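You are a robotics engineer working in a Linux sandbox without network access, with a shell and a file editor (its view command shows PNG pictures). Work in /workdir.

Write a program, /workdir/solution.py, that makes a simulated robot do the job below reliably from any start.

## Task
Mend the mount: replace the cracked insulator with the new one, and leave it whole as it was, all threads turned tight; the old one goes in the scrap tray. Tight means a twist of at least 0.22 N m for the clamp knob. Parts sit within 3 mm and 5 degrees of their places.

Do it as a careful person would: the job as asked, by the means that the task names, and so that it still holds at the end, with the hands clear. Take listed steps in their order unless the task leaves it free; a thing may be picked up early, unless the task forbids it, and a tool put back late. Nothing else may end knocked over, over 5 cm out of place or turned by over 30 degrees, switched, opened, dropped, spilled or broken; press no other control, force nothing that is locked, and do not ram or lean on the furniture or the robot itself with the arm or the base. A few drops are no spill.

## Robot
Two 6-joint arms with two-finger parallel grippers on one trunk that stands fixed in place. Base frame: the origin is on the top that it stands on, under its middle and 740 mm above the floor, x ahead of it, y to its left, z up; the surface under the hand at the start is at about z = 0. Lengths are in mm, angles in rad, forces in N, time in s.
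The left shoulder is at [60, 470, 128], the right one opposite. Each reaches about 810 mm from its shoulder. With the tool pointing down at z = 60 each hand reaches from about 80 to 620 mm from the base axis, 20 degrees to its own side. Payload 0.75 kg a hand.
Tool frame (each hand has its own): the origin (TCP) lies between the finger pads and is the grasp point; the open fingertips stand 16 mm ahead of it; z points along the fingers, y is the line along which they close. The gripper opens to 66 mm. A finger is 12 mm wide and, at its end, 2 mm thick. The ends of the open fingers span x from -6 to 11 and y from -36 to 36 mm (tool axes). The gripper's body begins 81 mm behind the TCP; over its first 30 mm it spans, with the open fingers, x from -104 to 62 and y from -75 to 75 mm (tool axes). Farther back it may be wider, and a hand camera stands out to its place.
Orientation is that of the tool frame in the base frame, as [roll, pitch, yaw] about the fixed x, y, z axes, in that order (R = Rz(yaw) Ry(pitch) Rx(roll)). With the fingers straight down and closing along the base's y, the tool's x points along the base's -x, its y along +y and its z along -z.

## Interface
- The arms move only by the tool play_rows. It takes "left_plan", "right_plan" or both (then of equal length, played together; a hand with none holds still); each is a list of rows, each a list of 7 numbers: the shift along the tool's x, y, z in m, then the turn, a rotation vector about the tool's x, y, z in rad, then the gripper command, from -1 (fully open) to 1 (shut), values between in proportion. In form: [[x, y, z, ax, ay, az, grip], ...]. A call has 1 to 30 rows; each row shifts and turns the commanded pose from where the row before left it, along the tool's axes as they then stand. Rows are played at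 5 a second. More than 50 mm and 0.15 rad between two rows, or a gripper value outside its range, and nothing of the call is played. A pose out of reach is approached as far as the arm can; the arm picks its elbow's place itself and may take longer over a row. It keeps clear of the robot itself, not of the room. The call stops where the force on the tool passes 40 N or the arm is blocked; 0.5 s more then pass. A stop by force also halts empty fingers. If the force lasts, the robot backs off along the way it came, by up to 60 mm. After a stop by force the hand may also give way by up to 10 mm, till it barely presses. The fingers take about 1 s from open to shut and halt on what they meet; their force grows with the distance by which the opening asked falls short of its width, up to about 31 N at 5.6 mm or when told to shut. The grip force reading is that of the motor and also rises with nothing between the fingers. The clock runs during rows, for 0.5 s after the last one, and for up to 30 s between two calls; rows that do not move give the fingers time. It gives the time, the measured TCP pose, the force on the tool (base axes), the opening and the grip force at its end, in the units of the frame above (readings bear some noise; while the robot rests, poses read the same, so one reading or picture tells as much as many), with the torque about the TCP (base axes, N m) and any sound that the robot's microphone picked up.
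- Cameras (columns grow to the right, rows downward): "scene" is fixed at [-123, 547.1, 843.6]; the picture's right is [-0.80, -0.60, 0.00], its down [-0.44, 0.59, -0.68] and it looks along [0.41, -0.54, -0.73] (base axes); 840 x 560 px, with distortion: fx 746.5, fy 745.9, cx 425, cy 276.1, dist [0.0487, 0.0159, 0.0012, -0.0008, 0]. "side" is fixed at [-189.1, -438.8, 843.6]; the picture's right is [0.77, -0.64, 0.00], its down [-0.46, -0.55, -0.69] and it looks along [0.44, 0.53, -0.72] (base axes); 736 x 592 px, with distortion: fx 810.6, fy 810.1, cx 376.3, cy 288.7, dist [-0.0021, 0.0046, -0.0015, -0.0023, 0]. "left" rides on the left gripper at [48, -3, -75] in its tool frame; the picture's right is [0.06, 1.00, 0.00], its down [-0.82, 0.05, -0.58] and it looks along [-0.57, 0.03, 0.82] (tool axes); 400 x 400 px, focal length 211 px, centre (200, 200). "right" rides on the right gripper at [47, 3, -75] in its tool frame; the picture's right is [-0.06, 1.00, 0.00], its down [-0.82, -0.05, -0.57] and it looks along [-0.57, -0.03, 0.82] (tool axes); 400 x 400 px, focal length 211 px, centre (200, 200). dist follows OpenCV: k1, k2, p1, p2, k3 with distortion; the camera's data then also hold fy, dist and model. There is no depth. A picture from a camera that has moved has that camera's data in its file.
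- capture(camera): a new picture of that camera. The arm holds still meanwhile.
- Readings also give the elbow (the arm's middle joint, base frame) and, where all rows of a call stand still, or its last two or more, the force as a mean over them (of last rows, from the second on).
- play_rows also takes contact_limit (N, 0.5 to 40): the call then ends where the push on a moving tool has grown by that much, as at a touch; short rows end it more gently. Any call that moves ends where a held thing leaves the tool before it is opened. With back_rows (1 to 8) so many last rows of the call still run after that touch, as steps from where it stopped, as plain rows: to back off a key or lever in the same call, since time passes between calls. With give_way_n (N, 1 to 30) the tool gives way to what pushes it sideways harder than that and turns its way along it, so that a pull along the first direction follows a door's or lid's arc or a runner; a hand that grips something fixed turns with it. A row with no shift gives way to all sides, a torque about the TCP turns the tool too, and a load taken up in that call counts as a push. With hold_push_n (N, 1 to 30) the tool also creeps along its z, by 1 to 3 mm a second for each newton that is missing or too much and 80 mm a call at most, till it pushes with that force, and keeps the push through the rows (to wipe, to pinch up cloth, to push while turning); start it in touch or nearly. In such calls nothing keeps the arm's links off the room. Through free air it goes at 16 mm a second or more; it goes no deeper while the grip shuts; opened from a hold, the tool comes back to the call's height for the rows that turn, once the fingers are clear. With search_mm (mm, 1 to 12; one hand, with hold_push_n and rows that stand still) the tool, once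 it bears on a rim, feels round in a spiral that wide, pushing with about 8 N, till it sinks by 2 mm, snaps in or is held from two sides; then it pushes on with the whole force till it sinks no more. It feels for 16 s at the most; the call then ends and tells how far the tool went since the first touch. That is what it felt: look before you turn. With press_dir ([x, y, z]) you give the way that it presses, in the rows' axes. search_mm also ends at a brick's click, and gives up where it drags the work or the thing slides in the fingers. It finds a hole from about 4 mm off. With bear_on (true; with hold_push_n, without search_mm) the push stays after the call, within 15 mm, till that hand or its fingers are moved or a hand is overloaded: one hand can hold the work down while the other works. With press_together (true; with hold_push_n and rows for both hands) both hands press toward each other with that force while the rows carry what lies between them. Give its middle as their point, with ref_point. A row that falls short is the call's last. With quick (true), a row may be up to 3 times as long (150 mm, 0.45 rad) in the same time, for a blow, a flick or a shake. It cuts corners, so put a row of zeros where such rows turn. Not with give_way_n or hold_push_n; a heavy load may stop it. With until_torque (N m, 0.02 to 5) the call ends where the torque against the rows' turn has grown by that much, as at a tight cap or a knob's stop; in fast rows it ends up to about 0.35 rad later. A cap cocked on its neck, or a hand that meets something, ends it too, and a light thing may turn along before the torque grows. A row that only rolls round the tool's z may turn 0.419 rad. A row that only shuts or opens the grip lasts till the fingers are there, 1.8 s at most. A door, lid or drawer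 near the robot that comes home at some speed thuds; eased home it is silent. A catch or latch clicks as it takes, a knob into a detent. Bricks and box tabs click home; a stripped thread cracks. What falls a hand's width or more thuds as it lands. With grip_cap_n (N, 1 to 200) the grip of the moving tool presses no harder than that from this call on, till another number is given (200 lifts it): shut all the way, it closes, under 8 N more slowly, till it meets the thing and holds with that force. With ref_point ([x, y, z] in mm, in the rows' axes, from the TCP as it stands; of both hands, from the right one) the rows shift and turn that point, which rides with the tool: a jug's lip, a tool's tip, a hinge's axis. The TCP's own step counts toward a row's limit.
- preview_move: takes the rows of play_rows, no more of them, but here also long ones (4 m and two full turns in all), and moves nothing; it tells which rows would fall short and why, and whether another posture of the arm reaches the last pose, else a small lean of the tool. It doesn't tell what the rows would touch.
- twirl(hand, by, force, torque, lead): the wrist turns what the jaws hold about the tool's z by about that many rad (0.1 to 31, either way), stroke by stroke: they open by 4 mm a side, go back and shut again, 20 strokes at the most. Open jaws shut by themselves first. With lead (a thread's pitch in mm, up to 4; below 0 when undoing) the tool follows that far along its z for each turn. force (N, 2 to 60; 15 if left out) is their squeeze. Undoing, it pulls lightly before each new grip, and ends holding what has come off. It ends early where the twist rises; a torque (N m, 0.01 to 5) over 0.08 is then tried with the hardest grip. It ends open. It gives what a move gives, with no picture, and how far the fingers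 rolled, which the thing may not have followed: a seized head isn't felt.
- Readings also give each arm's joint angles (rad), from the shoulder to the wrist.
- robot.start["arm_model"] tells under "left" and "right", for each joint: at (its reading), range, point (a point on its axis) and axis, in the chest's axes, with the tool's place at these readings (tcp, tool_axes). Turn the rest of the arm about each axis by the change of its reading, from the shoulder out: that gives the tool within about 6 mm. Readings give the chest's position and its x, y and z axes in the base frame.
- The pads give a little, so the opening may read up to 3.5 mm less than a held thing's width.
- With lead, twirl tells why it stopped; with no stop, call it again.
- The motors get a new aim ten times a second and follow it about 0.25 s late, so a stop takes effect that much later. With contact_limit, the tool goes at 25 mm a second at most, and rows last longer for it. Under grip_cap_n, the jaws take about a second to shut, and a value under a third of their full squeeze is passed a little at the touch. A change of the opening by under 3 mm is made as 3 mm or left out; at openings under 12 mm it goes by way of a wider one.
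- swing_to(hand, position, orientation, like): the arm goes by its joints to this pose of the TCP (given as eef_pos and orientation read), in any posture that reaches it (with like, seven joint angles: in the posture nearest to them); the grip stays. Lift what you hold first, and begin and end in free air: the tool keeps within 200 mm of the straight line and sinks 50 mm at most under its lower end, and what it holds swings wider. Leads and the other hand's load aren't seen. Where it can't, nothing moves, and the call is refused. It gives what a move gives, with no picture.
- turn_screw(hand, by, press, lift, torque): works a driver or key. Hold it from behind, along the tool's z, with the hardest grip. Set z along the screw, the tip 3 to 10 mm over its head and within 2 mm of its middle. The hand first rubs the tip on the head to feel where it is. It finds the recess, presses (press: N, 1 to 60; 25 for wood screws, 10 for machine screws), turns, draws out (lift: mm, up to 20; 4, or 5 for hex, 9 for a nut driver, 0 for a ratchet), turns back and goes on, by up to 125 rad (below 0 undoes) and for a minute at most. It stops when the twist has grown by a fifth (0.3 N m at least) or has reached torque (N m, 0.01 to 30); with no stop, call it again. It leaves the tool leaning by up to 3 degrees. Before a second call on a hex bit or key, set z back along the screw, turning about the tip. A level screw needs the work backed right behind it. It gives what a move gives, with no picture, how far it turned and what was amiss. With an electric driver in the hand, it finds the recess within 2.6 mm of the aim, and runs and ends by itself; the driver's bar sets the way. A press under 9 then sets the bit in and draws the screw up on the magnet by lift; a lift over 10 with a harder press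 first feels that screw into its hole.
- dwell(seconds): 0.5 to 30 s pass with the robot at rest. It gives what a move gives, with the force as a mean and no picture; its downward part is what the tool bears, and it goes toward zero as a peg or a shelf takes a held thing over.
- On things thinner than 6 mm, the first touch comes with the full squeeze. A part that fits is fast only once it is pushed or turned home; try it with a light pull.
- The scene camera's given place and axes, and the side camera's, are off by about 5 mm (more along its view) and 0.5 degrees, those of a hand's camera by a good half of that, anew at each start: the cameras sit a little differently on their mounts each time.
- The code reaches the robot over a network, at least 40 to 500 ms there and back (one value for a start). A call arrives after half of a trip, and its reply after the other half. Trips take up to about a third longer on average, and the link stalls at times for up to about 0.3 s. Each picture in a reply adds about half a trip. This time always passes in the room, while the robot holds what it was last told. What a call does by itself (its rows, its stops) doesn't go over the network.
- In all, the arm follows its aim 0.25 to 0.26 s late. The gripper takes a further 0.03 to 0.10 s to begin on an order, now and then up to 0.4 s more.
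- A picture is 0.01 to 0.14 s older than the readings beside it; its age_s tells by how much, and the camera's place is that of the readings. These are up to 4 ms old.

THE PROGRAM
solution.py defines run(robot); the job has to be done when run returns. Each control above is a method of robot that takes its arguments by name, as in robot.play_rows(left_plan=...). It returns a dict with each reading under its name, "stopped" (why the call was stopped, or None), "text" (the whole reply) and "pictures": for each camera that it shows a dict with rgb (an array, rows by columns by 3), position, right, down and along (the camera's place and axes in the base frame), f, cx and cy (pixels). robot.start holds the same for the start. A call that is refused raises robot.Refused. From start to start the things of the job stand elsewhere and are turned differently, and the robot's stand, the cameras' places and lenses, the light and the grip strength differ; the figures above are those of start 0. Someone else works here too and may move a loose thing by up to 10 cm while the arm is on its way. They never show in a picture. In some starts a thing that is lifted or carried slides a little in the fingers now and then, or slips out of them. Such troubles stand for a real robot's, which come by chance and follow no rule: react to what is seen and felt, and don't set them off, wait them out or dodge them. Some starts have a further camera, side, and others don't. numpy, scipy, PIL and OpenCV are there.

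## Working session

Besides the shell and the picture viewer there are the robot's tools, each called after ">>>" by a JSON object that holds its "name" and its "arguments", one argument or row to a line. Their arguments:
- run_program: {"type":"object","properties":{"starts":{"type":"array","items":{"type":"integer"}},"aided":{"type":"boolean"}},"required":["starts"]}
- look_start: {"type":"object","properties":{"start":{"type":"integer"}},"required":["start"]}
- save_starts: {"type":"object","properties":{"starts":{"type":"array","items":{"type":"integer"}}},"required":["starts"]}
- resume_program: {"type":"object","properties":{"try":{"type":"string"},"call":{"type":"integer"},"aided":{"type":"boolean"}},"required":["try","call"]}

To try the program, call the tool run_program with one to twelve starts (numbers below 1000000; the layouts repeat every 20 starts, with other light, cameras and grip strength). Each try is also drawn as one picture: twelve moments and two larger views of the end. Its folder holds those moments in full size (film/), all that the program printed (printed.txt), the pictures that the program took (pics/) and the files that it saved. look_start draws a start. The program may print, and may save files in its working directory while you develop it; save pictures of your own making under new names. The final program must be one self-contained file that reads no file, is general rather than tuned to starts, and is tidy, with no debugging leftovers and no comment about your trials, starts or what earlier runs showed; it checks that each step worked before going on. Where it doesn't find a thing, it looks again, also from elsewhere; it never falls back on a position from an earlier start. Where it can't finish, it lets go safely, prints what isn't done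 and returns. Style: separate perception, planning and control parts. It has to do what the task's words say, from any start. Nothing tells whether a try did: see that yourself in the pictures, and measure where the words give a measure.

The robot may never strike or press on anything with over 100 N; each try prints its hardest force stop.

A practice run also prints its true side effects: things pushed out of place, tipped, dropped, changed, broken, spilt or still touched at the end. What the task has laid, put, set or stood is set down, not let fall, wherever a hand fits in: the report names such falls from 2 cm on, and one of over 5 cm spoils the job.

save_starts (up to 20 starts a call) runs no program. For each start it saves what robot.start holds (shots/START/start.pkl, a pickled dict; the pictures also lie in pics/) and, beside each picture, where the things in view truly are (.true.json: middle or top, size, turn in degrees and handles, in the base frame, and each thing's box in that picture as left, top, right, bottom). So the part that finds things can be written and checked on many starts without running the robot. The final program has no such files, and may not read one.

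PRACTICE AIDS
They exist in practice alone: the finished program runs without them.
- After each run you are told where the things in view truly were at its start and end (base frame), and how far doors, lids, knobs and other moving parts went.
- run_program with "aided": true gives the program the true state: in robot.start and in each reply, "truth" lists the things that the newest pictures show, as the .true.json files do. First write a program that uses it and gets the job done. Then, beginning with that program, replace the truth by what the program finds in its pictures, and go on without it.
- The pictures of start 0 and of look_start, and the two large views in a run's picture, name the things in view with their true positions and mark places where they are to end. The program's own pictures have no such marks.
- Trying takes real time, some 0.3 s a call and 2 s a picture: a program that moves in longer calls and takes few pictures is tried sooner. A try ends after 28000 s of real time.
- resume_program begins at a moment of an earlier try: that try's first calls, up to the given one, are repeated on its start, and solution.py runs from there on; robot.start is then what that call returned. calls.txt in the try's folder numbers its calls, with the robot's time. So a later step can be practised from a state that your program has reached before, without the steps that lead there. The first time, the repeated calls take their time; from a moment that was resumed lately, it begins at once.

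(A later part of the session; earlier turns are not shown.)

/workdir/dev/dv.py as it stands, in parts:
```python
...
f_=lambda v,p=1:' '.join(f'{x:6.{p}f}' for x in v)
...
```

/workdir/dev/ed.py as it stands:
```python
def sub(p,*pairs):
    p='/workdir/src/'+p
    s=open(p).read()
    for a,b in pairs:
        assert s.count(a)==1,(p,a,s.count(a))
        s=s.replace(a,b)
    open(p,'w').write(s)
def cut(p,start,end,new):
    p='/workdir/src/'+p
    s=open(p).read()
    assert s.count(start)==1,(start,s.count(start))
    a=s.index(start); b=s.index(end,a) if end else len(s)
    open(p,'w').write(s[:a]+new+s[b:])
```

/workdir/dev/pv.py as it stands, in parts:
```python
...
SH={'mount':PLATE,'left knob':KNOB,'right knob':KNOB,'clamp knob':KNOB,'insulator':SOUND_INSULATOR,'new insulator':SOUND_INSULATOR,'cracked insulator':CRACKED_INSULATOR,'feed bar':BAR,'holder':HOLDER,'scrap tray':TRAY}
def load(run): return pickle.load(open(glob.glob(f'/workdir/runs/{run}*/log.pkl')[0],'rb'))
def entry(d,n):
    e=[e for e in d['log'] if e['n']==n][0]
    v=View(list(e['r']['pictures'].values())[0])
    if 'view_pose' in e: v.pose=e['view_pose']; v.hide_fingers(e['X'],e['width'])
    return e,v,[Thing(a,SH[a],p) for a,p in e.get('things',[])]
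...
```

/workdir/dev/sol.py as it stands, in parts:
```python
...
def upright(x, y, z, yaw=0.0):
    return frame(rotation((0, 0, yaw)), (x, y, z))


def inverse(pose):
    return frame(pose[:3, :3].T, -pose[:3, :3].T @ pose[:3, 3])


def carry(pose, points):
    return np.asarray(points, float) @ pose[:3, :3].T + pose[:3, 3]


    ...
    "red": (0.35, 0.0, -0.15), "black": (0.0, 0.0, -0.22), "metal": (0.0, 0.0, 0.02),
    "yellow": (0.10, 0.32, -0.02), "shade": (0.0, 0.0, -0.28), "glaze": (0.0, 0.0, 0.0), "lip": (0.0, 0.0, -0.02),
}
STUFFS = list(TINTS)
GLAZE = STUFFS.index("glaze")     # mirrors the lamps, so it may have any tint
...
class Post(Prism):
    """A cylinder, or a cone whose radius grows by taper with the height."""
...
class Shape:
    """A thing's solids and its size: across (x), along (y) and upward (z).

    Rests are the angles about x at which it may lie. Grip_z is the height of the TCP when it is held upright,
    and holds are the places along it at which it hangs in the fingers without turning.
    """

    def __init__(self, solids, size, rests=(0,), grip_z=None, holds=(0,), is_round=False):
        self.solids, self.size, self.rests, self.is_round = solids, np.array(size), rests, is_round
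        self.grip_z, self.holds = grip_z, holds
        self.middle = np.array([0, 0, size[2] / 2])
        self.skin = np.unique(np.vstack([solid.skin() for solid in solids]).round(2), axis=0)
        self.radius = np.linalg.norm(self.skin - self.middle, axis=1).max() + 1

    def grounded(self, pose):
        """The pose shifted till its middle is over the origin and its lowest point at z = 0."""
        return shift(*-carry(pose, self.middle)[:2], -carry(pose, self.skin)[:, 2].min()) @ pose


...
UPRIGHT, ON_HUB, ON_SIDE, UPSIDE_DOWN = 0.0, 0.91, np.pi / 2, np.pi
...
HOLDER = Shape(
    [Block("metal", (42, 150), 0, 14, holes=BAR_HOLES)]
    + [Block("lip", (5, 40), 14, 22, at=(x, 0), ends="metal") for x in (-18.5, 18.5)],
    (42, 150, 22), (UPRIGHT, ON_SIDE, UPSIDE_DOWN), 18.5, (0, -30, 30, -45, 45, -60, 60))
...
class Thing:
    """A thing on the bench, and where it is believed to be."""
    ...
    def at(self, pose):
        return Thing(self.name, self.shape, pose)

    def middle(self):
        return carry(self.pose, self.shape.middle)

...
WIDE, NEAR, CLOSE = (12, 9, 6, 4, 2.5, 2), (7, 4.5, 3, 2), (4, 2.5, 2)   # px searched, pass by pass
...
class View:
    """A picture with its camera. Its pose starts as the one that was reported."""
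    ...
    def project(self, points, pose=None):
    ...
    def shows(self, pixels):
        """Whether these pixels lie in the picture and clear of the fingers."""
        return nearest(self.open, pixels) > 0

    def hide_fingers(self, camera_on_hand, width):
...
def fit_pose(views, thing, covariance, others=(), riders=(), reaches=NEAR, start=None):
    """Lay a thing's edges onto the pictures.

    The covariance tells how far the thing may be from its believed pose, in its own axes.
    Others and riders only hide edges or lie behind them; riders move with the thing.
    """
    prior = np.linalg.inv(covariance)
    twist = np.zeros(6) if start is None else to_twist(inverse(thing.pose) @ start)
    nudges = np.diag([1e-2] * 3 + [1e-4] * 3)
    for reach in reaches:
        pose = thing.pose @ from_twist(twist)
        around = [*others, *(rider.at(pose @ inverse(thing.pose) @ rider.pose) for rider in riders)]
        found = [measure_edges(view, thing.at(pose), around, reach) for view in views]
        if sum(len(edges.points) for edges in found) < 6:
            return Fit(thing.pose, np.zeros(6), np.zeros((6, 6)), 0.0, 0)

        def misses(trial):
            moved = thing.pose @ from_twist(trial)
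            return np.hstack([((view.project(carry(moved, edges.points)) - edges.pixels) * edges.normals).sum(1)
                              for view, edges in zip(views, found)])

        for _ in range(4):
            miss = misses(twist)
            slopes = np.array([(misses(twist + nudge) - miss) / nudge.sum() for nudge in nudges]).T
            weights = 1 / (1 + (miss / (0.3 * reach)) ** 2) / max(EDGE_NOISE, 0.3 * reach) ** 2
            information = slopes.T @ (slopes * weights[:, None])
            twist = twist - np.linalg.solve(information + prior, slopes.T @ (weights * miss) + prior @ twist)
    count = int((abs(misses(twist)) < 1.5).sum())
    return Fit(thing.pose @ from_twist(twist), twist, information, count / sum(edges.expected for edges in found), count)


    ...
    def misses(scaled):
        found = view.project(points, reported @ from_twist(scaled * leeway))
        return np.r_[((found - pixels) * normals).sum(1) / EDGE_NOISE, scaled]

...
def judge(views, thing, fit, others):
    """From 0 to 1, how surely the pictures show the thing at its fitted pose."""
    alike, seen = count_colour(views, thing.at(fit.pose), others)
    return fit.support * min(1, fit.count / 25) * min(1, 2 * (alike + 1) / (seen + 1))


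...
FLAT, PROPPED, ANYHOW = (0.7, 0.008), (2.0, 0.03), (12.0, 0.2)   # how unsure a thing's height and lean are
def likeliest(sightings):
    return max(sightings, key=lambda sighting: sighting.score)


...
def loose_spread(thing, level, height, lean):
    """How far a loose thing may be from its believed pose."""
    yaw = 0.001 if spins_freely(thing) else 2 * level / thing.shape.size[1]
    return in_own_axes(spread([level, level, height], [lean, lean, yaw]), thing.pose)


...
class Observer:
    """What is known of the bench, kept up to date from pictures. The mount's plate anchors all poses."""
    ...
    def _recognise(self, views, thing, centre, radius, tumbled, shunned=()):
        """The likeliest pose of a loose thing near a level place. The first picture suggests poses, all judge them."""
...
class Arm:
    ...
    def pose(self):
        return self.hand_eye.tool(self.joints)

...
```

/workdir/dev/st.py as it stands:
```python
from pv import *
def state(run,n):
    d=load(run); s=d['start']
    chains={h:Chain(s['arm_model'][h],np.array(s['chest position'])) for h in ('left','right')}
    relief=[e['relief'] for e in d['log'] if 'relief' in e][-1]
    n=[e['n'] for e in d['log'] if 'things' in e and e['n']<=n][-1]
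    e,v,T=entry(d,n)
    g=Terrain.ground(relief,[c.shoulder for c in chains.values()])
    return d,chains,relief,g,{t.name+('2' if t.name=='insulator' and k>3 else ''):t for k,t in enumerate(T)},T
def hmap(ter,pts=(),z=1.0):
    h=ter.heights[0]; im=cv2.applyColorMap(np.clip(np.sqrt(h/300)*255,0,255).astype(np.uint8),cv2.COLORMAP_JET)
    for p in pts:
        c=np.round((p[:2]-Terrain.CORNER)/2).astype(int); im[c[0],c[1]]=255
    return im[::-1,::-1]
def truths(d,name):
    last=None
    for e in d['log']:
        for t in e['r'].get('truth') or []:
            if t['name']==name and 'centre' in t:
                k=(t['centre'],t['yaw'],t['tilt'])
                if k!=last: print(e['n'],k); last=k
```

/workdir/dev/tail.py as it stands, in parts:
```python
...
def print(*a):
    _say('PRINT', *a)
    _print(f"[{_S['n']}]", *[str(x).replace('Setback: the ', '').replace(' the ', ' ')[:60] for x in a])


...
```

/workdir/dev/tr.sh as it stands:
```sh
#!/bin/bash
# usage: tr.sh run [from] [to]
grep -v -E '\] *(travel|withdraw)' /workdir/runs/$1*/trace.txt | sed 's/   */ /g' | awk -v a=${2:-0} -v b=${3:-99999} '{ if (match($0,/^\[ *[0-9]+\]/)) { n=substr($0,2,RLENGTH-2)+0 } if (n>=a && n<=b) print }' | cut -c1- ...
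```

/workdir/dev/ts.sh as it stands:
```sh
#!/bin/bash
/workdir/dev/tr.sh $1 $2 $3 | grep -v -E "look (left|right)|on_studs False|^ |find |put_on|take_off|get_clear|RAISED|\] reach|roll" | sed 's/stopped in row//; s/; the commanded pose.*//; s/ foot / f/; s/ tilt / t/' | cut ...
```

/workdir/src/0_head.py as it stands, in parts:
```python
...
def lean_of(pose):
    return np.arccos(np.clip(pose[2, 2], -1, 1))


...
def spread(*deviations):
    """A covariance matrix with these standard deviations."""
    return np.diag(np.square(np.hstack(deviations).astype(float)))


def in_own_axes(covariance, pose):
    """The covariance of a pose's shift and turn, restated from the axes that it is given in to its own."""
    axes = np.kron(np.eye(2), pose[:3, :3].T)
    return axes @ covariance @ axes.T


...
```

```bash
cd /workdir/dev; cp -r ../src src_023; python - <<'E'
from ed import *
sub('2_perception.py',
("""    nudges = np.diag([1e-2] * 3 + [1e-4] * 3)
    for reach in reaches:
""","""    nudges = np.diag([1e-2] * 3 + [1e-4] * 3)
    slop = max(thing.shape.roughness * view.focal[0] / np.linalg.norm(thing.middle() - view.eye) for view in views)
    for reach in np.add(reaches, slop):
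"""),
("abs(misses(twist)) < 1.5).sum())","abs(misses(twist)) < 1.5 + slop).sum())"))
sub('1_shapes.py',
("""    and holds are the places along it at which it hangs in the fingers without turning.
""","""    and holds are the places along it at which it hangs in the fingers without turning.
    Roughness is how far its true outline strays from that of its solids.
"""),
("holds=(0,), is_round=False):","holds=(0,), is_round=False, roughness=0.0):"),
("self.grip_z, self.holds = grip_z, holds","self.grip_z, self.holds, self.roughness = grip_z, holds, roughness"),
('''"lip": (0.0, 0.0, -0.02),
''','''"lip": (0.0, 0.0, -0.02),
    "sheen": (0.0, 0.0, -0.13),
'''))
E
python build.py; cat > kb2.py <<'E'
from pv import *
import sol
from multiprocessing import Pool
D=pickle.load(open('/tmp/kb.pkl','rb'))
def mk(solids,rough): return Shape(solids,(36,36,24),(UPRIGHT,ON_HUB,ON_SIDE,UPSIDE_DOWN),22.0,is_round=True,roughness=rough)
hub=Post("black",10.0,0,10,crisp=False)
V={
'old':mk([Post("black",17.7,10,24),hub],0),
'r.5':mk([Post("black",17.7,10,24),hub],.5),
'r.8':mk([Post("black",17.7,10,24),hub],.8),
'glaze':mk([Post("black",17.7,10,24,ends="glaze"),hub],.5),
'sheen':mk([Post("black",17.7,10,24,ends="sheen"),hub],.5),
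'taper':mk([Post("black",18.0,10,24,taper=-.06,ends="sheen"),hub],.5),
'hub':mk([Post("black",17.7,10,24,ends="sheen"),Post("black",10.0,0,10)],.5),
}
def one(e):
    v=View(e['pic']); v.pose=e['pose']; v.hide_fingers(e['X'],e['width'])
    T=[Thing(a,SH[a],p) for a,p in e['things']]; res=[]
    for c,tilt,ft,yaw in e['knobs']:
        if tilt>1 or ft[0]>1: continue
        ks=[t for t in T if 'knob' in t.name]; k=min(ks,key=lambda t:np.linalg.norm(t.middle()-c))
        if np.linalg.norm(k.middle()-c)>8 or k.name==e['load']: continue
        dist=np.linalg.norm(c-v.eye); px=v.project(c[None])[0]
        if not v.shows(px[None])[0] or dist>300 or not (25<px[0]<375 and 25<px[1]<375): continue
        oth=[t for t in T if t is not k]; r={}
        for name,S in V.items():
            t=Thing('k',S,upright(c[0]+1.5,c[1]-1.5,0))
            f=fit_pose([v],t,loose_spread(t,6.0,*FLAT),oth,reaches=WIDE)
            r[name]=(judge([v],t,f,oth),f.count,*(f.pose[:2,3]-c[:2]),*(carry(inverse(v.pose),f.pose[:3,3])-carry(inverse(v.pose),np.r_[c[:2],0])))
        res.append((e['run'],e['n'],k.name,dist,r))
    return res
if __name__=='__main__':
    R=sum(Pool(2).map(one,D[::2]),[]); pickle.dump(R,open('/tmp/kb2.pkl','wb'))
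    for lo,hi in ((0,140),(140,200),(200,300)):
        S=[r for r in R if lo<r[3]<=hi]; print(lo,hi,len(S))
        for name in V:
            a=np.array([r[4][name] for r in S]); print(f'  {name:6s} score pct 1,5,25,50',f_(np.percentile(a[:,0],[1,5,25,50]),2),' <.55:',(a[:,0]<.55).sum(),' err',f_(np.percentile(np.hypot(a[:,2],a[:,3]),[50,90,99]),2),'cam bias',f_(np.median(a[:,4:],0),2))
E
time python kb2.py
```

```text
0 140 42
  old    score pct 1,5,25,50   0.14   0.49   0.68   0.73  <.55: 4  err   2.49   4.18   5.31 cam bias  -0.01  -1.32  -1.98
  r.5    score pct 1,5,25,50   0.18   0.76   0.87   0.90  <.55: 2  err   2.54   4.14   5.40 cam bias   0.03  -1.24  -2.16
  r.8    score pct 1,5,25,50   0.18   0.77   0.90   0.94  <.55: 2  err   2.52   4.07   5.32 cam bias   0.05  -1.22  -2.02
  glaze  score pct 1,5,25,50   0.30   0.76   0.82   0.85  <.55: 1  err   1.89   3.21   4.84 cam bias  -0.06  -1.19  -0.70
  sheen  score pct 1,5,25,50   0.16   0.70   0.78   0.83  <.55: 2  err   1.57   3.22   4.26 cam bias  -0.10  -1.08  -0.38
  taper  score pct 1,5,25,50   0.18   0.61   0.82   0.85  <.55: 2  err   1.80   3.59   4.56 cam bias  -0.04  -0.68  -1.44
  hub    score pct 1,5,25,50   0.16   0.70   0.79   0.83  <.55: 2  err   1.57   3.87   4.35 cam bias  -0.10  -1.08  -0.38
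140 200 94
  old    score pct 1,5,25,50   0.37   0.49   0.71   0.80  <.55: 8  err   1.81   3.05   4.44 cam bias  -0.33  -0.63  -0.83
  r.5    score pct 1,5,25,50   0.47   0.53   0.81   0.91  <.55: 6  err   1.88   3.08   4.64 cam bias  -0.33  -0.61  -0.90
  r.8    score pct 1,5,25,50   0.48   0.61   0.88   0.95  <.55: 5  err   1.86   3.07   4.60 cam bias  -0.32  -0.59  -0.86
  glaze  score pct 1,5,25,50   0.67   0.81   0.87   0.91  <.55: 1  err   1.36   2.56   3.49 cam bias  -0.36  -0.54  -0.31
  sheen  score pct 1,5,25,50   0.45   0.58   0.84   0.88  <.55: 5  err   1.31   2.32   3.46 cam bias  -0.32  -0.53  -0.21
  taper  score pct 1,5,25,50   0.45   0.61   0.87   0.92  <.55: 4  err   1.39   2.51   3.84 cam bias  -0.31  -0.25  -0.61
  hub    score pct 1,5,25,50   0.45   0.63   0.86   0.91  <.55: 4  err   1.34   2.62   4.26 cam bias  -0.30  -0.56  -0.25
200 300 264
  old    score pct 1,5,25,50   0.00   0.39   0.73   0.87  <.55: 36  err   0.98   2.12   3.01 cam bias  -0.02  -0.14  -0.24
  r.5    score pct 1,5,25,50   0.00   0.44   0.76   0.94  <.55: 33  err   0.96   2.12   3.09 cam bias  -0.04  -0.15  -0.30
  r.8    score pct 1,5,25,50   0.00   0.43   0.80   1.00  <.55: 32  err   0.97   2.12   3.16 cam bias  -0.04  -0.16  -0.31
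  glaze  score pct 1,5,25,50   0.00   0.51   0.88   0.97  <.55: 14  err   0.94   2.04   2.70 cam bias   0.06  -0.17   0.10
  sheen  score pct 1,5,25,50   0.00   0.43   0.80   0.97  <.55: 25  err   0.95   2.04   2.71 cam bias   0.09  -0.18   0.10
  taper  score pct 1,5,25,50   0.00   0.38   0.80   0.96  <.55: 28  err   0.99   2.12   2.79 cam bias   0.14   0.02  -0.15
  hub    score pct 1,5,25,50   0.00   0.43   0.84   0.97  <.55: 24  err   0.95   2.02   3.10 cam bias   0.07  -0.25   0.00
real	0m27.830s
user	0m50.559s
sys	0m3.555s
```

```bash
cd /workdir/dev; python - <<'E'
import re
s=open('kb2.py').read()
a=s.index("V={"); b=s.index("def one")
s=s[:a]+'''V={
'glaze':mk([Post("black",17.7,10,24,ends="glaze"),hub],.5),
'g17.3':mk([Post("black",17.3,10,24,ends="glaze"),hub],.5),
'g17':mk([Post("black",17.0,10,24,ends="glaze"),hub],.5),
'gtap':mk([Post("black",18.0,10,24,taper=-.07,ends="glaze"),hub],.5),
'gtap8':mk([Post("black",18.0,8,24,taper=-.06,ends="glaze"),Post("black",10.0,0,8,crisp=False)],.5),
'gtap6':mk([Post("black",18.0,6,24,taper=-.055,ends="glaze"),Post("black",10.0,0,6,crisp=False)],.5),
'gcap':mk([Post("black",17.7,10,22.5),Post("black",17.0,22.5,24,ends="glaze"),hub],.5),
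'ghub':mk([Post("black",18.0,10,24,taper=-.07,ends="glaze"),Post("black",10.0,0,10)],.5),
}
'''+s[b:]
open('kb2.py','w').write(s)
E
python kb2.py; python - <<'E'
import pickle
R=pickle.load(open('/tmp/kb2.pkl','rb'))
print([(r[0],r[1],r[2],round(r[3]),round(r[4]['gtap'][0],2),r[4]['gtap'][1]) for r in R if r[4]['gtap'][0]<.6])
E
```

```text
0 140 42
  glaze  score pct 1,5,25,50   0.30   0.76   0.82   0.85  <.55: 1  err   1.89   3.21   4.84 cam bias  -0.06  -1.19  -0.70
  g17.3  score pct 1,5,25,50   0.28   0.70   0.78   0.83  <.55: 1  err   2.02   3.85   4.60 cam bias  -0.05  -0.86  -1.52
  g17    score pct 1,5,25,50   0.28   0.72   0.77   0.80  <.55: 1  err   2.30   4.16   5.27 cam bias  -0.01  -0.64  -2.33
  gtap   score pct 1,5,25,50   0.32   0.78   0.83   0.87  <.55: 1  err   1.94   3.64   4.77 cam bias  -0.04  -0.58  -1.91
  gtap8  score pct 1,5,25,50   0.32   0.79   0.81   0.83  <.55: 1  err   1.80   3.28   4.33 cam bias  -0.13  -0.61  -1.78
  gtap6  score pct 1,5,25,50   0.28   0.74   0.78   0.80  <.55: 1  err   1.80   3.06   4.22 cam bias  -0.08  -0.56  -1.62
  gcap   score pct 1,5,25,50   0.30   0.76   0.83   0.89  <.55: 1  err   2.05   3.70   4.87 cam bias  -0.23  -0.71  -1.66
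  ghub   score pct 1,5,25,50   0.32   0.78   0.83   0.87  <.55: 1  err   1.94   3.71   5.11 cam bias  -0.03  -0.58  -1.91
140 200 94
  glaze  score pct 1,5,25,50   0.67   0.81   0.87   0.91  <.55: 1  err   1.36   2.56   3.49 cam bias  -0.36  -0.54  -0.31
  g17.3  score pct 1,5,25,50   0.61   0.75   0.85   0.89  <.55: 0  err   1.40   2.68   3.94 cam bias  -0.36  -0.31  -0.72
  g17    score pct 1,5,25,50   0.58   0.71   0.79   0.85  <.55: 0  err   1.64   2.92   4.28 cam bias  -0.26  -0.12  -1.18
  gtap   score pct 1,5,25,50   0.76   0.84   0.91   0.94  <.55: 0  err   1.47   2.62   3.94 cam bias  -0.25  -0.16  -0.87
  gtap8  score pct 1,5,25,50   0.69   0.82   0.87   0.92  <.55: 0  err   1.38   2.45   3.31 cam bias  -0.22  -0.21  -0.54
  gtap6  score pct 1,5,25,50   0.66   0.69   0.80   0.85  <.55: 0  err   1.31   2.44   3.76 cam bias  -0.17  -0.22  -0.29
  gcap   score pct 1,5,25,50   0.25   0.78   0.89   0.94  <.55: 2  err   1.48   2.66   4.07 cam bias  -0.27  -0.20  -0.84
  ghub   score pct 1,5,25,50   0.79   0.84   0.92   0.95  <.55: 0  err   1.47   2.80   4.52 cam bias  -0.29  -0.20  -0.89
200 300 264
  glaze  score pct 1,5,25,50   0.00   0.51   0.88   0.97  <.55: 14  err   0.94   2.04   2.70 cam bias   0.06  -0.17   0.10
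  g17.3  score pct 1,5,25,50   0.00   0.45   0.80   0.93  <.55: 19  err   0.93   2.12   2.95 cam bias   0.07  -0.03  -0.25
  g17    score pct 1,5,25,50   0.00   0.42   0.76   0.89  <.55: 27  err   0.91   2.12   3.06 cam bias  -0.01   0.09  -0.49
  gtap   score pct 1,5,25,50   0.00   0.40   0.88   0.96  <.55: 21  err   0.93   2.12   2.84 cam bias   0.12   0.09  -0.29
  gtap8  score pct 1,5,25,50   0.00   0.44   0.87   0.95  <.55: 21  err   0.99   2.12   3.37 cam bias   0.21   0.13  -0.07
  gtap6  score pct 1,5,25,50   0.00   0.44   0.80   0.87  <.55: 29  err   1.10   2.12   3.40 cam bias   0.25   0.12   0.10
  gcap   score pct 1,5,25,50   0.00   0.00   0.72   0.96  <.55: 39  err   0.93   2.12   2.81 cam bias   0.14   0.10  -0.28
  ghub   score pct 1,5,25,50   0.00   0.48   0.89   0.97  <.55: 15  err   0.93   2.12   2.98 cam bias   0.12   0.06  -0.33
[('020_start0', 192, 'left knob', 282, 0.52, 14), ('020_start0', 217, 'left knob', 280, 0.52, 14), ('020_start0', 268, 'left knob', 281, 0.53, 15), ('020_start14', 224, 'right knob', 244, 0.56, 15), ('020_start14', 246, 'right knob', 204, 0.0, 0), ('022_start21', 130, 'left knob', 221, 0.31, 10), ('022_start21', 300, 'left knob', 271, 0.47, 15), ('022_start22', 116, 'right knob', 279, 0.0, 0), ('022_start25', 187, 'right knob', 239, 0.53, 15), ('022_start26', 296, 'right knob', 290, 0.56, 14), ('022_start27', 188, 'right knob', 296, 0.38, 12), ('023_start28', 428, 'right knob', 200, 0.48, 12), ('023_start30', 159, 'left knob', 221, 0.57, 16), ('023_start30', 201, 'right knob', 110, 0.0, 0), ('023_start31', 144, 'right knob', 221, 0.0, 0), ('023_start36', 136, 'right knob', 272, 0.36, 9), ('023_start36', 143, 'right knob', 272, 0.0, 0), ('023_start36', 159, 'right knob', 273, 0.0, 0), ('023_start36', 174, 'right knob', 271, np.float64(0.0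), 0), ('023_start36', 190, 'right knob', 273, np.float64(0.0), 0), ('023_start36', 207, 'right knob', 269, 0.0, 0), ('023_start36', 222, 'right knob', 272, np.float64(0.0), 0), ('023_start36', 238, 'right knob', 271, 0.0, 0), ('023_start36', 254, 'right knob', 270, 0.0, 0), ('023_start37', 260, 'right knob', 226, 0.53, 15)]
```

```bash
cd /workdir/dev; cat > kb3.py <<'E'
from kb2 import *
V2={'old':mk([Post("black",17.7,10,24),hub],0),'r.5':mk([Post("black",17.7,10,24),hub],.5),**V}
def one(e):
    if not e['load'] or 'knob' not in e['load']: return []
    v=View(e['pic']); v.pose=e['pose']; v.hide_fingers(e['X'],e['width'])
    T=[Thing(a,SH[a],p) for a,p in e['things']]; k=[t for t in T if t.name==e['load']][0]
    c,tilt,ft,yaw=min(e['knobs'],key=lambda q:np.linalg.norm(q[0]-k.middle()))
    if np.linalg.norm(c-k.middle())>6 or min(np.linalg.norm(k.pose[:2,3]-carry(T[0].pose,(0,y,0))[:2]) for y in (-55,55))>6 or k.pose[2,3]>100: return []
    hand=e['pose']@inverse(e['X']); grasp=inverse(hand)@k.pose
    oth=[t for t in T if t is not k]; r={}
    for name,S in V2.items():
        t=Thing('k',S,k.pose)
        for it in range(3):
            leeway=in_own_axes(spread([1,.7,1],[.012,.015,.001]),grasp)
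            f=fit_pose([v],t,leeway,oth,reaches=CLOSE); t=t.at(f.pose)
        r[name]=(f.support,f.count,*((t.middle()-c)@hand[:3,:3]),np.degrees(lean_of(t.pose))-tilt)
    return [(e['run'],e['n'],r)]
if __name__=='__main__':
    R=sum(Pool(2).map(one,D),[]); print(len(R))
    for name in V2:
        a=np.array([r[2][name] for r in R]); print(f'  {name:6s} support pct 1,5,25,50',f_(np.percentile(a[:,0],[1,5,25,50]),2),'n',np.median(a[:,1]),' mean',f_(np.mean(a[:,2:],0),2),'sd',f_(np.std(a[:,2:],0),2))
E
python kb3.py
```

```text
126
  old    support pct 1,5,25,50   0.66   0.71   0.76   0.80 n 38.0  mean  -0.34   0.19  -0.32  -0.87 sd   0.49   0.41   0.54   3.08
  r.5    support pct 1,5,25,50   0.92   0.93   0.98   1.00 n 47.0  mean  -0.34   0.19  -0.32  -0.89 sd   0.46   0.40   0.50   3.07
  glaze  support pct 1,5,25,50   0.70   0.77   0.87   0.92 n 59.0  mean  -0.56   0.22  -0.19   1.41 sd   0.55   0.40   0.56   3.55
  g17.3  support pct 1,5,25,50   0.69   0.84   0.89   0.92 n 60.0  mean   0.23   0.18  -1.56   1.27 sd   0.52   0.40   0.49   3.38
  g17    support pct 1,5,25,50   0.70   0.83   0.89   0.92 n 61.0  mean   0.88   0.14  -2.65   1.09 sd   0.52   0.41   0.49   3.32
  gtap   support pct 1,5,25,50   0.72   0.89   0.94   0.97 n 62.5  mean  -0.40   0.17  -1.18  -0.34 sd   0.46   0.40   0.47   2.98
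  gtap8  support pct 1,5,25,50   0.72   0.87   0.91   0.94 n 62.0  mean  -0.94   0.19  -0.55  -0.40 sd   0.46   0.40   0.48   3.00
  gtap6  support pct 1,5,25,50   0.69   0.83   0.88   0.91 n 60.0  mean  -1.50   0.21   0.02   0.28 sd   0.48   0.41   0.53   3.24
  gcap   support pct 1,5,25,50   0.70   0.90   0.94   0.97 n 61.0  mean  -0.07   0.17  -1.56  -0.11 sd   0.48   0.40   0.48   3.03
  ghub   support pct 1,5,25,50   0.72   0.89   0.94   0.97 n 62.5  mean  -0.40   0.17  -1.18  -0.34 sd   0.46   0.40   0.47   2.98
```

```bash
cd /workdir/dev; python - <<'E'
s=open('kb2.py').read()
a=s.index("V={"); b=s.index("def one")
s=s[:a]+'''V={
'glaze':mk([Post("black",17.7,10,24,ends="glaze"),hub],.5),
'g18':mk([Post("black",18.0,10,24,taper=-.04,ends="glaze"),hub],.5),
'g18hub':mk([Post("black",18.0,10,24,taper=-.04,ends="glaze"),Post("black",10.0,0,10)],.5),
}
'''+s[b:]
open('kb2.py','w').write(s)
E
python kb3.py; cat > kb4.py <<'E'
from kb2 import *
V2={'old':mk([Post("black",17.7,10,24),hub],0),'r.5':mk([Post("black",17.7,10,24),hub],.5),**V}
def view(e):
    v=View(e['pic']); v.pose=e['pose']; v.hide_fingers(e['X'],e['width']); return v
cases=[]
for a,b in zip(D,D[1:]):
    if a['run']!=b['run'] or b['n']-a['n']>3 or a['load'] or b['load']: continue
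    for c,tilt,ft,yaw in b['knobs']:
        if ft[0]>70 or not any(np.linalg.norm(c-q[0])<2 for q in a['knobs']): continue
        ok=True
        for e in (a,b):
            l=carry(inverse(e['pose']),c); ok&=140<np.linalg.norm(l)<300 and abs(l[0]/l[2])<.6 and -.75<l[1]/l[2]<.15
        if ok and np.linalg.norm(a['pose'][:3,3]-b['pose'][:3,3])>60: cases.append((a,b,c,tilt))
def one(case):
    a,b,c,tilt=case; views=[view(a),view(b)]
    T=[Thing(n,SH[n],p) for n,p in b['things']]; k=min([t for t in T if 'knob' in t.name],key=lambda t:np.linalg.norm(t.middle()-c)); r={}
    for name,S in V2.items():
        o=Observer(None); o.plate=T[0]; t=Thing(k.name,S,upright(c[0],c[1],0)); o.things=[x for x in T if x is not k]+[t]
        s=likeliest(o._recognise(order,t,c[:2],50,True) for order in (views,views[::-1]))
        r[name]=(s.score,np.degrees(lean_of(s.pose)) if s.pose is not None else -99, np.linalg.norm(carry(s.pose,S.middle)-c) if s.pose is not None else 99)
    return a['run'],a['n'],tilt,r
if __name__=='__main__':
    print(len(cases)); cases=[c for k,c in enumerate(cases) if c[3]>5 or k%2==0]
    R=Pool(2).map(one,cases)
    for r in R:
        if any(abs(x[1]-r[2])>15 or x[0]<.6 for x in r[3].values()) or r[2]>5: print(r[:3],' | '.join(f'{x[0]:.2f} {x[1]:4.0f} {x[2]:4.1f}' for x in r[3].values()))
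    for name in V2: print(name,sum(abs(r[3][name][1]-r[2])<15 and r[3][name][0]>.55 for r in R),len(R))
E
time python kb4.py
```

```text
126
  old    support pct 1,5,25,50   0.66   0.71   0.76   0.80 n 38.0  mean  -0.34   0.19  -0.32  -0.87 sd   0.49   0.41   0.54   3.08
  r.5    support pct 1,5,25,50   0.92   0.93   0.98   1.00 n 47.0  mean  -0.34   0.19  -0.32  -0.89 sd   0.46   0.40   0.50   3.07
  glaze  support pct 1,5,25,50   0.70   0.77   0.87   0.92 n 59.0  mean  -0.56   0.22  -0.19   1.41 sd   0.55   0.40   0.56   3.55
  g18    support pct 1,5,25,50   0.71   0.89   0.93   0.96 n 63.0  mean  -0.82   0.22  -0.20   0.47 sd   0.46   0.39   0.47   3.18
  g18hub support pct 1,5,25,50   0.71   0.89   0.93   0.96 n 63.0  mean  -0.82   0.22  -0.20   0.47 sd   0.46   0.39   0.47   3.18
128
Still running in the background as job /tmp/bash_jobs.1000/b966945ca7dc (pid 8452).
```

```bash
J=/tmp/bash_jobs.1000/b966945ca7dc; cat $J/rc; cat $J/stdout | tail -60; cat $J/stderr | tail; ps aux | grep kb4 | head
```

```text
126
  old    support pct 1,5,25,50   0.66   0.71   0.76   0.80 n 38.0  mean  -0.34   0.19  -0.32  -0.87 sd   0.49   0.41   0.54   3.08
  r.5    support pct 1,5,25,50   0.92   0.93   0.98   1.00 n 47.0  mean  -0.34   0.19  -0.32  -0.89 sd   0.46   0.40   0.50   3.07
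  glaze  support pct 1,5,25,50   0.70   0.77   0.87   0.92 n 59.0  mean  -0.56   0.22  -0.19   1.41 sd   0.55   0.40   0.56   3.55
  g18    support pct 1,5,25,50   0.71   0.89   0.93   0.96 n 63.0  mean  -0.82   0.22  -0.20   0.47 sd   0.46   0.39   0.47   3.18
  g18hub support pct 1,5,25,50   0.71   0.89   0.93   0.96 n 63.0  mean  -0.82   0.22  -0.20   0.47 sd   0.46   0.39   0.47   3.18
128
agent     8495  0.0  0.0   4320  2620 ?        S    05:24   0:00 grep kb4cat: /tmp/bash_jobs.1000/b966945ca7dc/rc: No such file or directory
```

```bash
cd /workdir; dev/ts.sh 023_start31 95 175 190 | head -60; echo; dev/ts.sh 023_start36 100 175 170 | head -50
```

```text
[105] press (283.5 159.0 114.8 yaw 99 lean 179.5) e -0.1 0.4 -2.1 | 0.3 0.2 0.0 F -5 6 -25 w 36.0
[112] press (283.2 158.2 116.2 yaw 100 lean 179.6) e 1.2 -2.3 0.3 | -0.3 0.0 0.0 F -0 1 -5 w 35.4
[113] press (283.2 158.2 119.2 yaw 100 lean 179.6) e -0.2 -0.8 -2.6 | 0.0 0.2 0.0 F 4 -4 -3 w 35.4
[114] press (283.2 158.2 122.2 yaw 100 lean 179.6) e 1.2 -2.2 -0.9 | -0.1 -0.2 -0.1 F 1 -0 -7 w 35.4
[116] park left
[118] set_down left (278.0 268.0 0.0 yaw -160 lean 0.0)
[120] press (277.2 269.5 19.6 yaw -60 lean 179.6) e 0.3 -1.1 2.8 | -0.4 -0.2 0.4 F -1 1 16 w 35.4
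[124] confirm True knob 0.65/40 d 0.8 -1.7 0.9 | 0.0 0.0 -0.0 (276.9 267.7 0.9 yaw -159 lean 0.1) TRUE 278.0 265.6 f0.0 t0 yaw 158.0
[124] pick left holder
[135] park left
[135] PRINT DROP holder row 1
[136] PRINT Setback: the holder slipped out of the fingers.
[140] confirm True knob 0.97/31 d 0.2 2.4 0.2 | -0.0 -0.0 -0.0 (170.2 134.0 0.2 yaw -122 lean 0.0) TRUE 170.8 134.0 f0.0 t0 yaw -164.0
[142] confirm True knob 0.97/29 d -0.1 0.8 0.2 | 0.0 -0.0 -0.0 (277.3 267.0 0.2 yaw -159 lean 0.0) TRUE 278.0 265.6 f0.0 t0 yaw 158.0
[144] confirm True insulator 0.73/51 d 0.2 -0.4 -0.2 | 0.0 0.1 0.0 (213.1 42.1 -0.2 yaw -0 lean 0.1) TRUE 213.3 42.2 f0.0 t0 yaw -113.0
[144] locate holder
[146] spot holder True (380.2 122.8 40.7 yaw -180 lean 163.9) TRUE 230.9 112.3 f8.0 t157 yaw -81.0
[150] EXAMINE holder True (410.0 143.5 30.4 yaw 165 lean 135.3) middle [402.6 145.5 22.6] TRUE 230.9 112.3 f8.0 t157 yaw -81.0
[150] GRIP None
[150] GRIP None
[150] pick left holder
[150] GRIP None
[150] make_room left holder
[150] GRIP None
[150] GRIP None
[150] GRIP None
[150] shove left holder
[150] PRINT Stopped: the holder lies where the fingers cannot get at it. Not done: take off the holder; take off the feed bar; scrap the cracked insulator; put on the new insulator; see that
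[150] give_up
[153] PRINT calls 153 cpu 126

[108] press (175.8 152.8 112.7 yaw 83 lean 179.2) e -0.0 0.1 -3.1 | 0.2 0.0 -0.0 F 1 -6 -24 w 34.8
[117] press (175.3 152.4 114.6 yaw 84 lean 179.7) e -0.1 0.9 0.3 | 0.2 0.1 0.2 F -0 1 -7 w 35.0
[118] press (175.3 152.4 117.6 yaw 84 lean 179.7) e -0.2 0.4 0.9 | -0.0 -0.0 -0.1 F 2 -1 -4 w 35.0
[120] park left
[120] PRINT DROP left knob row 9
[121] PRINT Setback: the left knob slipped out of the fingers.
[126] confirm True knob 1.00/32 d -0.1 2.0 0.1 | -0.0 0.0 -0.0 (72.1 148.6 0.1 yaw -109 lean 0.0) TRUE 72.7 147.7 f0.0 t0 yaw -161.0
[128] confirm True insulator 0.99/68 d -3.6 -1.3 -0.2 | 0.1 0.1 -0.0 (12.7 240.2 -0.2 yaw 0 lean 0.1) TRUE 14.0 239.8 f0.0 t0 yaw -141.0
[128] locate left knob
[130] spot left knob False (183.8 209.3 95.7 yaw -94 lean 0.5) TRUE 72.7 147.7 f0.0 t0 yaw -161.0
[132] spot left knob True (68.6 143.0 16.2 yaw 180 lean 0.0) TRUE 72.7 147.7 f0.0 t0 yaw -161.0
[136] EXAMINE left knob True (79.4 148.7 41.6 yaw -151 lean 90.0) middle [73.5 159.2 41.6] TRUE 72.7 147.7 f0.0 t0 yaw -161.0
[136] pick left left knob
[136] GRIP (66.0, '(72.0 162.1 53.9 yaw -61 lean 165.0)')
[138] confirm False knob 0.00/0 d 0.0 0.0 0.0 | 0.0 0.0 0.0 (79.4 148.7 41.6 yaw -151 lean 90.0) TRUE 72.7 147.7 f0.0 t0 yaw -161.0
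[138] PRINT Setback: the left knob is not where it was.
[143] confirm True knob 1.00/32 d 0.2 -0.1 0.1 | -0.0 0.0 -0.0 (72.0 148.4 0.1 yaw -109 lean 0.0) TRUE 72.7 147.7 f0.0 t0 yaw -161.0
[145] confirm True insulator 1.00/69 d -0.4 -0.1 0.0 | 0.1 0.1 -0.0 (12.3 240.1 0.0 yaw 0 lean 0.2) TRUE 14.0 239.8 f0.0 t0 yaw -141.0
[145] locate left knob
[147] spot left knob True (71.8 156.3 48.1 yaw -180 lean 180.0) TRUE 72.7 147.7 f0.0 t0 yaw -161.0
[151] EXAMINE left knob True (66.0 176.2 32.2 yaw 18 lean 90.0) middle [69.7 164.8 32.2] TRUE 72.7 147.7 f0.0 t0 yaw -161.0
[151] pick left left knob
[151] GRIP (66.0, '(72.9 165.8 44.5 yaw 18 lean 165.0)')
[154] confirm False knob 0.30/9 d -0.5 -0.2 6.0 | 0.1 -11.5 0.0 (66.0 176.2 32.2 yaw 18 lean 90.0) TRUE 72.7 147.7 f0.0 t0 yaw -161.0
[154] PRINT Setback: the left knob is not where it was.
[159] confirm True knob 1.00/32 d -0.0 -0.1 0.1 | 0.0 0.0 -0.0 (71.9 148.4 0.1 yaw -109 lean 0.0) TRUE 72.7 147.7 f0.0 t0 yaw -161.0
[161] confirm True insulator 1.00/73 d -0.1 0.1 0.0 | 0.2 0.2 -0.0 (12.3 240.1 0.0 yaw -0 lean 0.3) TRUE 14.0 239.8 f0.0 t0 yaw -141.0
[161] locate left knob
[163] spot left knob True (72.4 157.6 48.1 yaw -180 lean 180.0) TRUE 72.7 147.7 f0.0 t0 yaw -161.0
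[167] EXAMINE left knob True (65.7 176.0 32.2 yaw 19 lean 90.0) middle [69.5 164.7 32.2] TRUE 72.7 147.7 f0.0 t0 yaw -161.0
[167] pick left left knob
[167] GRIP (66.0, '(72.6 165.7 44.5 yaw 19 lean 165.0)')
[169] confirm False knob 0.30/8 d 0.2 -0.1 5.9 | 0.0 -13.3 0.0 (65.7 176.0 32.2 yaw 19 lean 90.0) TRUE 72.7 147.7 f0.0 t0 yaw -161.0
[169] PRINT Setback: the left knob is not where it was.
[174] confirm True knob 1.00/32 d 0.1 0.0 0.1 | -0.0 0.0 -0.0 (71.9 148.3 0.1 yaw -109 lean 0.0) TRUE 72.7 147.7 f0.0 t0 yaw -161.0
```

```bash
cd /workdir/dev; python pv.py z=1.05 023_start31 146 148 150 raw 146 148 150; cat /tmp/bash_jobs.1000/b966945ca7dc/rc
```

```text
cat: /tmp/bash_jobs.1000/b966945ca7dc/rc: No such file or directory
```

View /workdir/v/m.png

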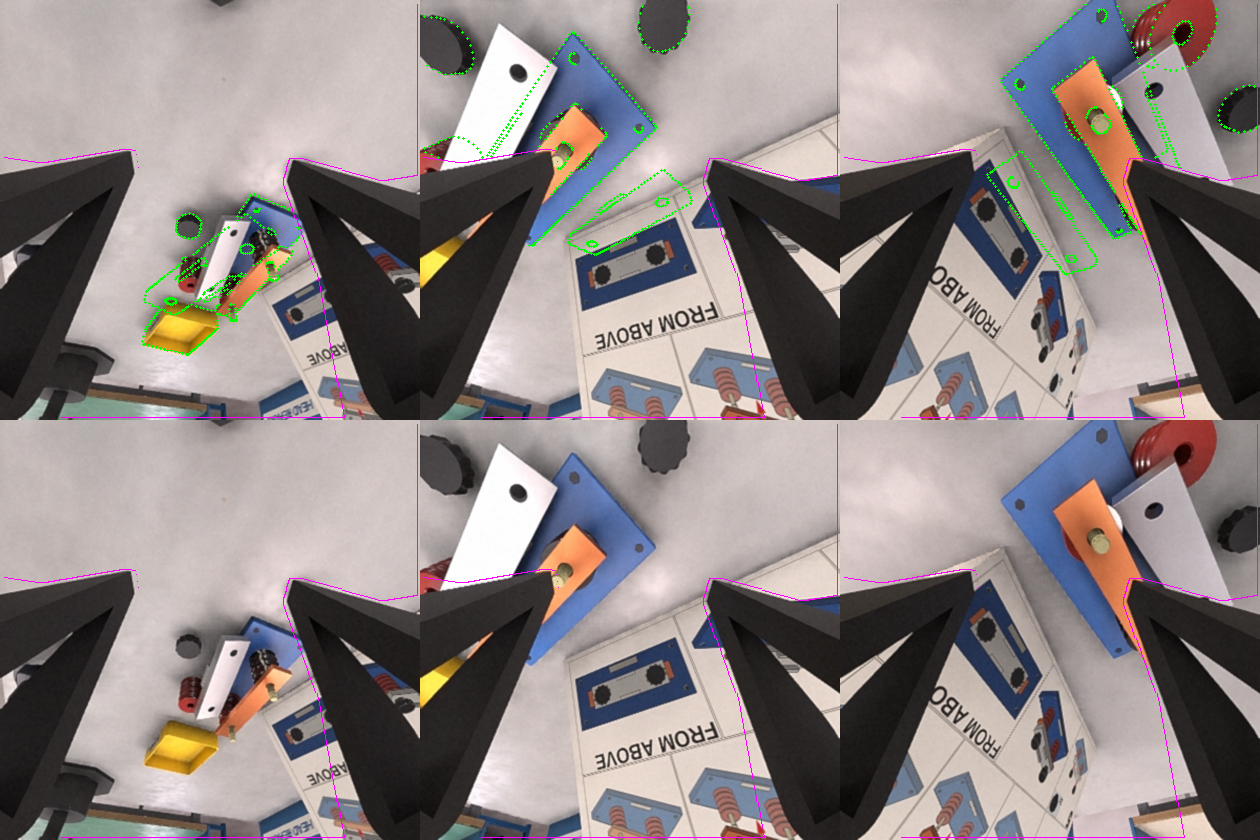

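```bash
J=/tmp/bash_jobs.1000/b966945ca7dc; cat $J/rc; cat $J/stdout | tail -60; cat $J/stderr | tail; ps aux | grep kb4 | head; free -m
```

```text
126
  old    support pct 1,5,25,50   0.66   0.71   0.76   0.80 n 38.0  mean  -0.34   0.19  -0.32  -0.87 sd   0.49   0.41   0.54   3.08
  r.5    support pct 1,5,25,50   0.92   0.93   0.98   1.00 n 47.0  mean  -0.34   0.19  -0.32  -0.89 sd   0.46   0.40   0.50   3.07
  glaze  support pct 1,5,25,50   0.70   0.77   0.87   0.92 n 59.0  mean  -0.56   0.22  -0.19   1.41 sd   0.55   0.40   0.56   3.55
  g18    support pct 1,5,25,50   0.71   0.89   0.93   0.96 n 63.0  mean  -0.82   0.22  -0.20   0.47 sd   0.46   0.39   0.47   3.18
  g18hub support pct 1,5,25,50   0.71   0.89   0.93   0.96 n 63.0  mean  -0.82   0.22  -0.20   0.47 sd   0.46   0.39   0.47   3.18
128
agent     8887  0.0  0.0   4320  2652 ?        S    05:39   0:00 grep kb4
               total        used        free      shared  buff/cache   available
Mem:            3984        1562        2465          13         162        2422
Swap:              0           0           0cat: /tmp/bash_jobs.1000/b966945ca7dc/rc: No such file or directory
```

```bash
cd /workdir/dev; cat > /tmp/t31.py <<'E'
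import sys; sys.path.insert(0,'/workdir/dev')
from st import *
d,chains,relief,g,N,T=state('023_start31',150)
print(len(relief)); 
for p in [(402,145),(380,122),(390,140),(360,130),(420,150)]:
    print(p,(relief[:,2]-1.8*np.hypot(relief[:,0]-p[0],relief[:,1]-p[1])).max())
vs={n:entry(d,n)[1] for n in (140,142,144,146,148,150)}
o=Observer(None); o.plate=T[0]; o.things=T; h=N['holder']; h.pose=upright(280,100,120)
for n in vs:
    t=time.time(); s=o._recognise([vs[n]],h,np.array([280,100]),180,True); print(n,round(s.score,2),s.pose is not None and (f_(carry(s.pose,HOLDER.middle)),np.degrees(lean_of(s.pose))),time.time()-t)
for c in ((231,112),(380,122)):
  for order in ((148,150),(150,148)):
    s=o._recognise([vs[n] for n in order],h,np.array(c),50,True); print(c,round(s.score,2),s.pose is not None and (f_(carry(s.pose,HOLDER.middle)),np.degrees(lean_of(s.pose))))
E
timeout 500 python /tmp/t31.py;  J=/tmp/bash_jobs.1000/b966945ca7dc; cat $J/rc; tail -n +7 $J/stdout
```

```text
316
(402, 145) 20.33850482691301
(380, 122) -8.6817812024469
(390, 140) 0.8458878026583818
(360, 130) -47.04522370514505
(420, 150) 49.84528555171269
140 0.91 (' 230.7  111.0   36.5', np.float64(156.35464101483657)) 23.196845293045044
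142 0.81 (' 382.8  113.0   23.7', np.float64(166.0516920168775)) 27.463648080825806
144 0.58 (' 284.1  168.5   79.1', np.float64(179.89035493983653)) 40.34894108772278
146 0.63 (' 378.0  124.9   30.1', np.float64(163.90435130581858)) 35.67523813247681
148 0.9 (' 232.0  111.8   36.5', np.float64(163.5641074642304)) 9.466934204101562
150 0.95 (' 230.3  112.7   35.1', np.float64(157.78133328994286)) 10.118484258651733
(231, 112) 0.94 (' 230.6  111.6   36.1', np.float64(157.98739842135274))
(231, 112) 0.9 (' 230.5  111.4   35.7', np.float64(156.9331938760421))
(380, 122) 0.61 (' 399.4  132.9   19.5', np.float64(135.43673750748337))
(380, 122) 0.46 (' 395.4   90.8   23.9', np.float64(17.98217180738704))
128cat: /tmp/bash_jobs.1000/b966945ca7dc/rc: No such file or directory
```

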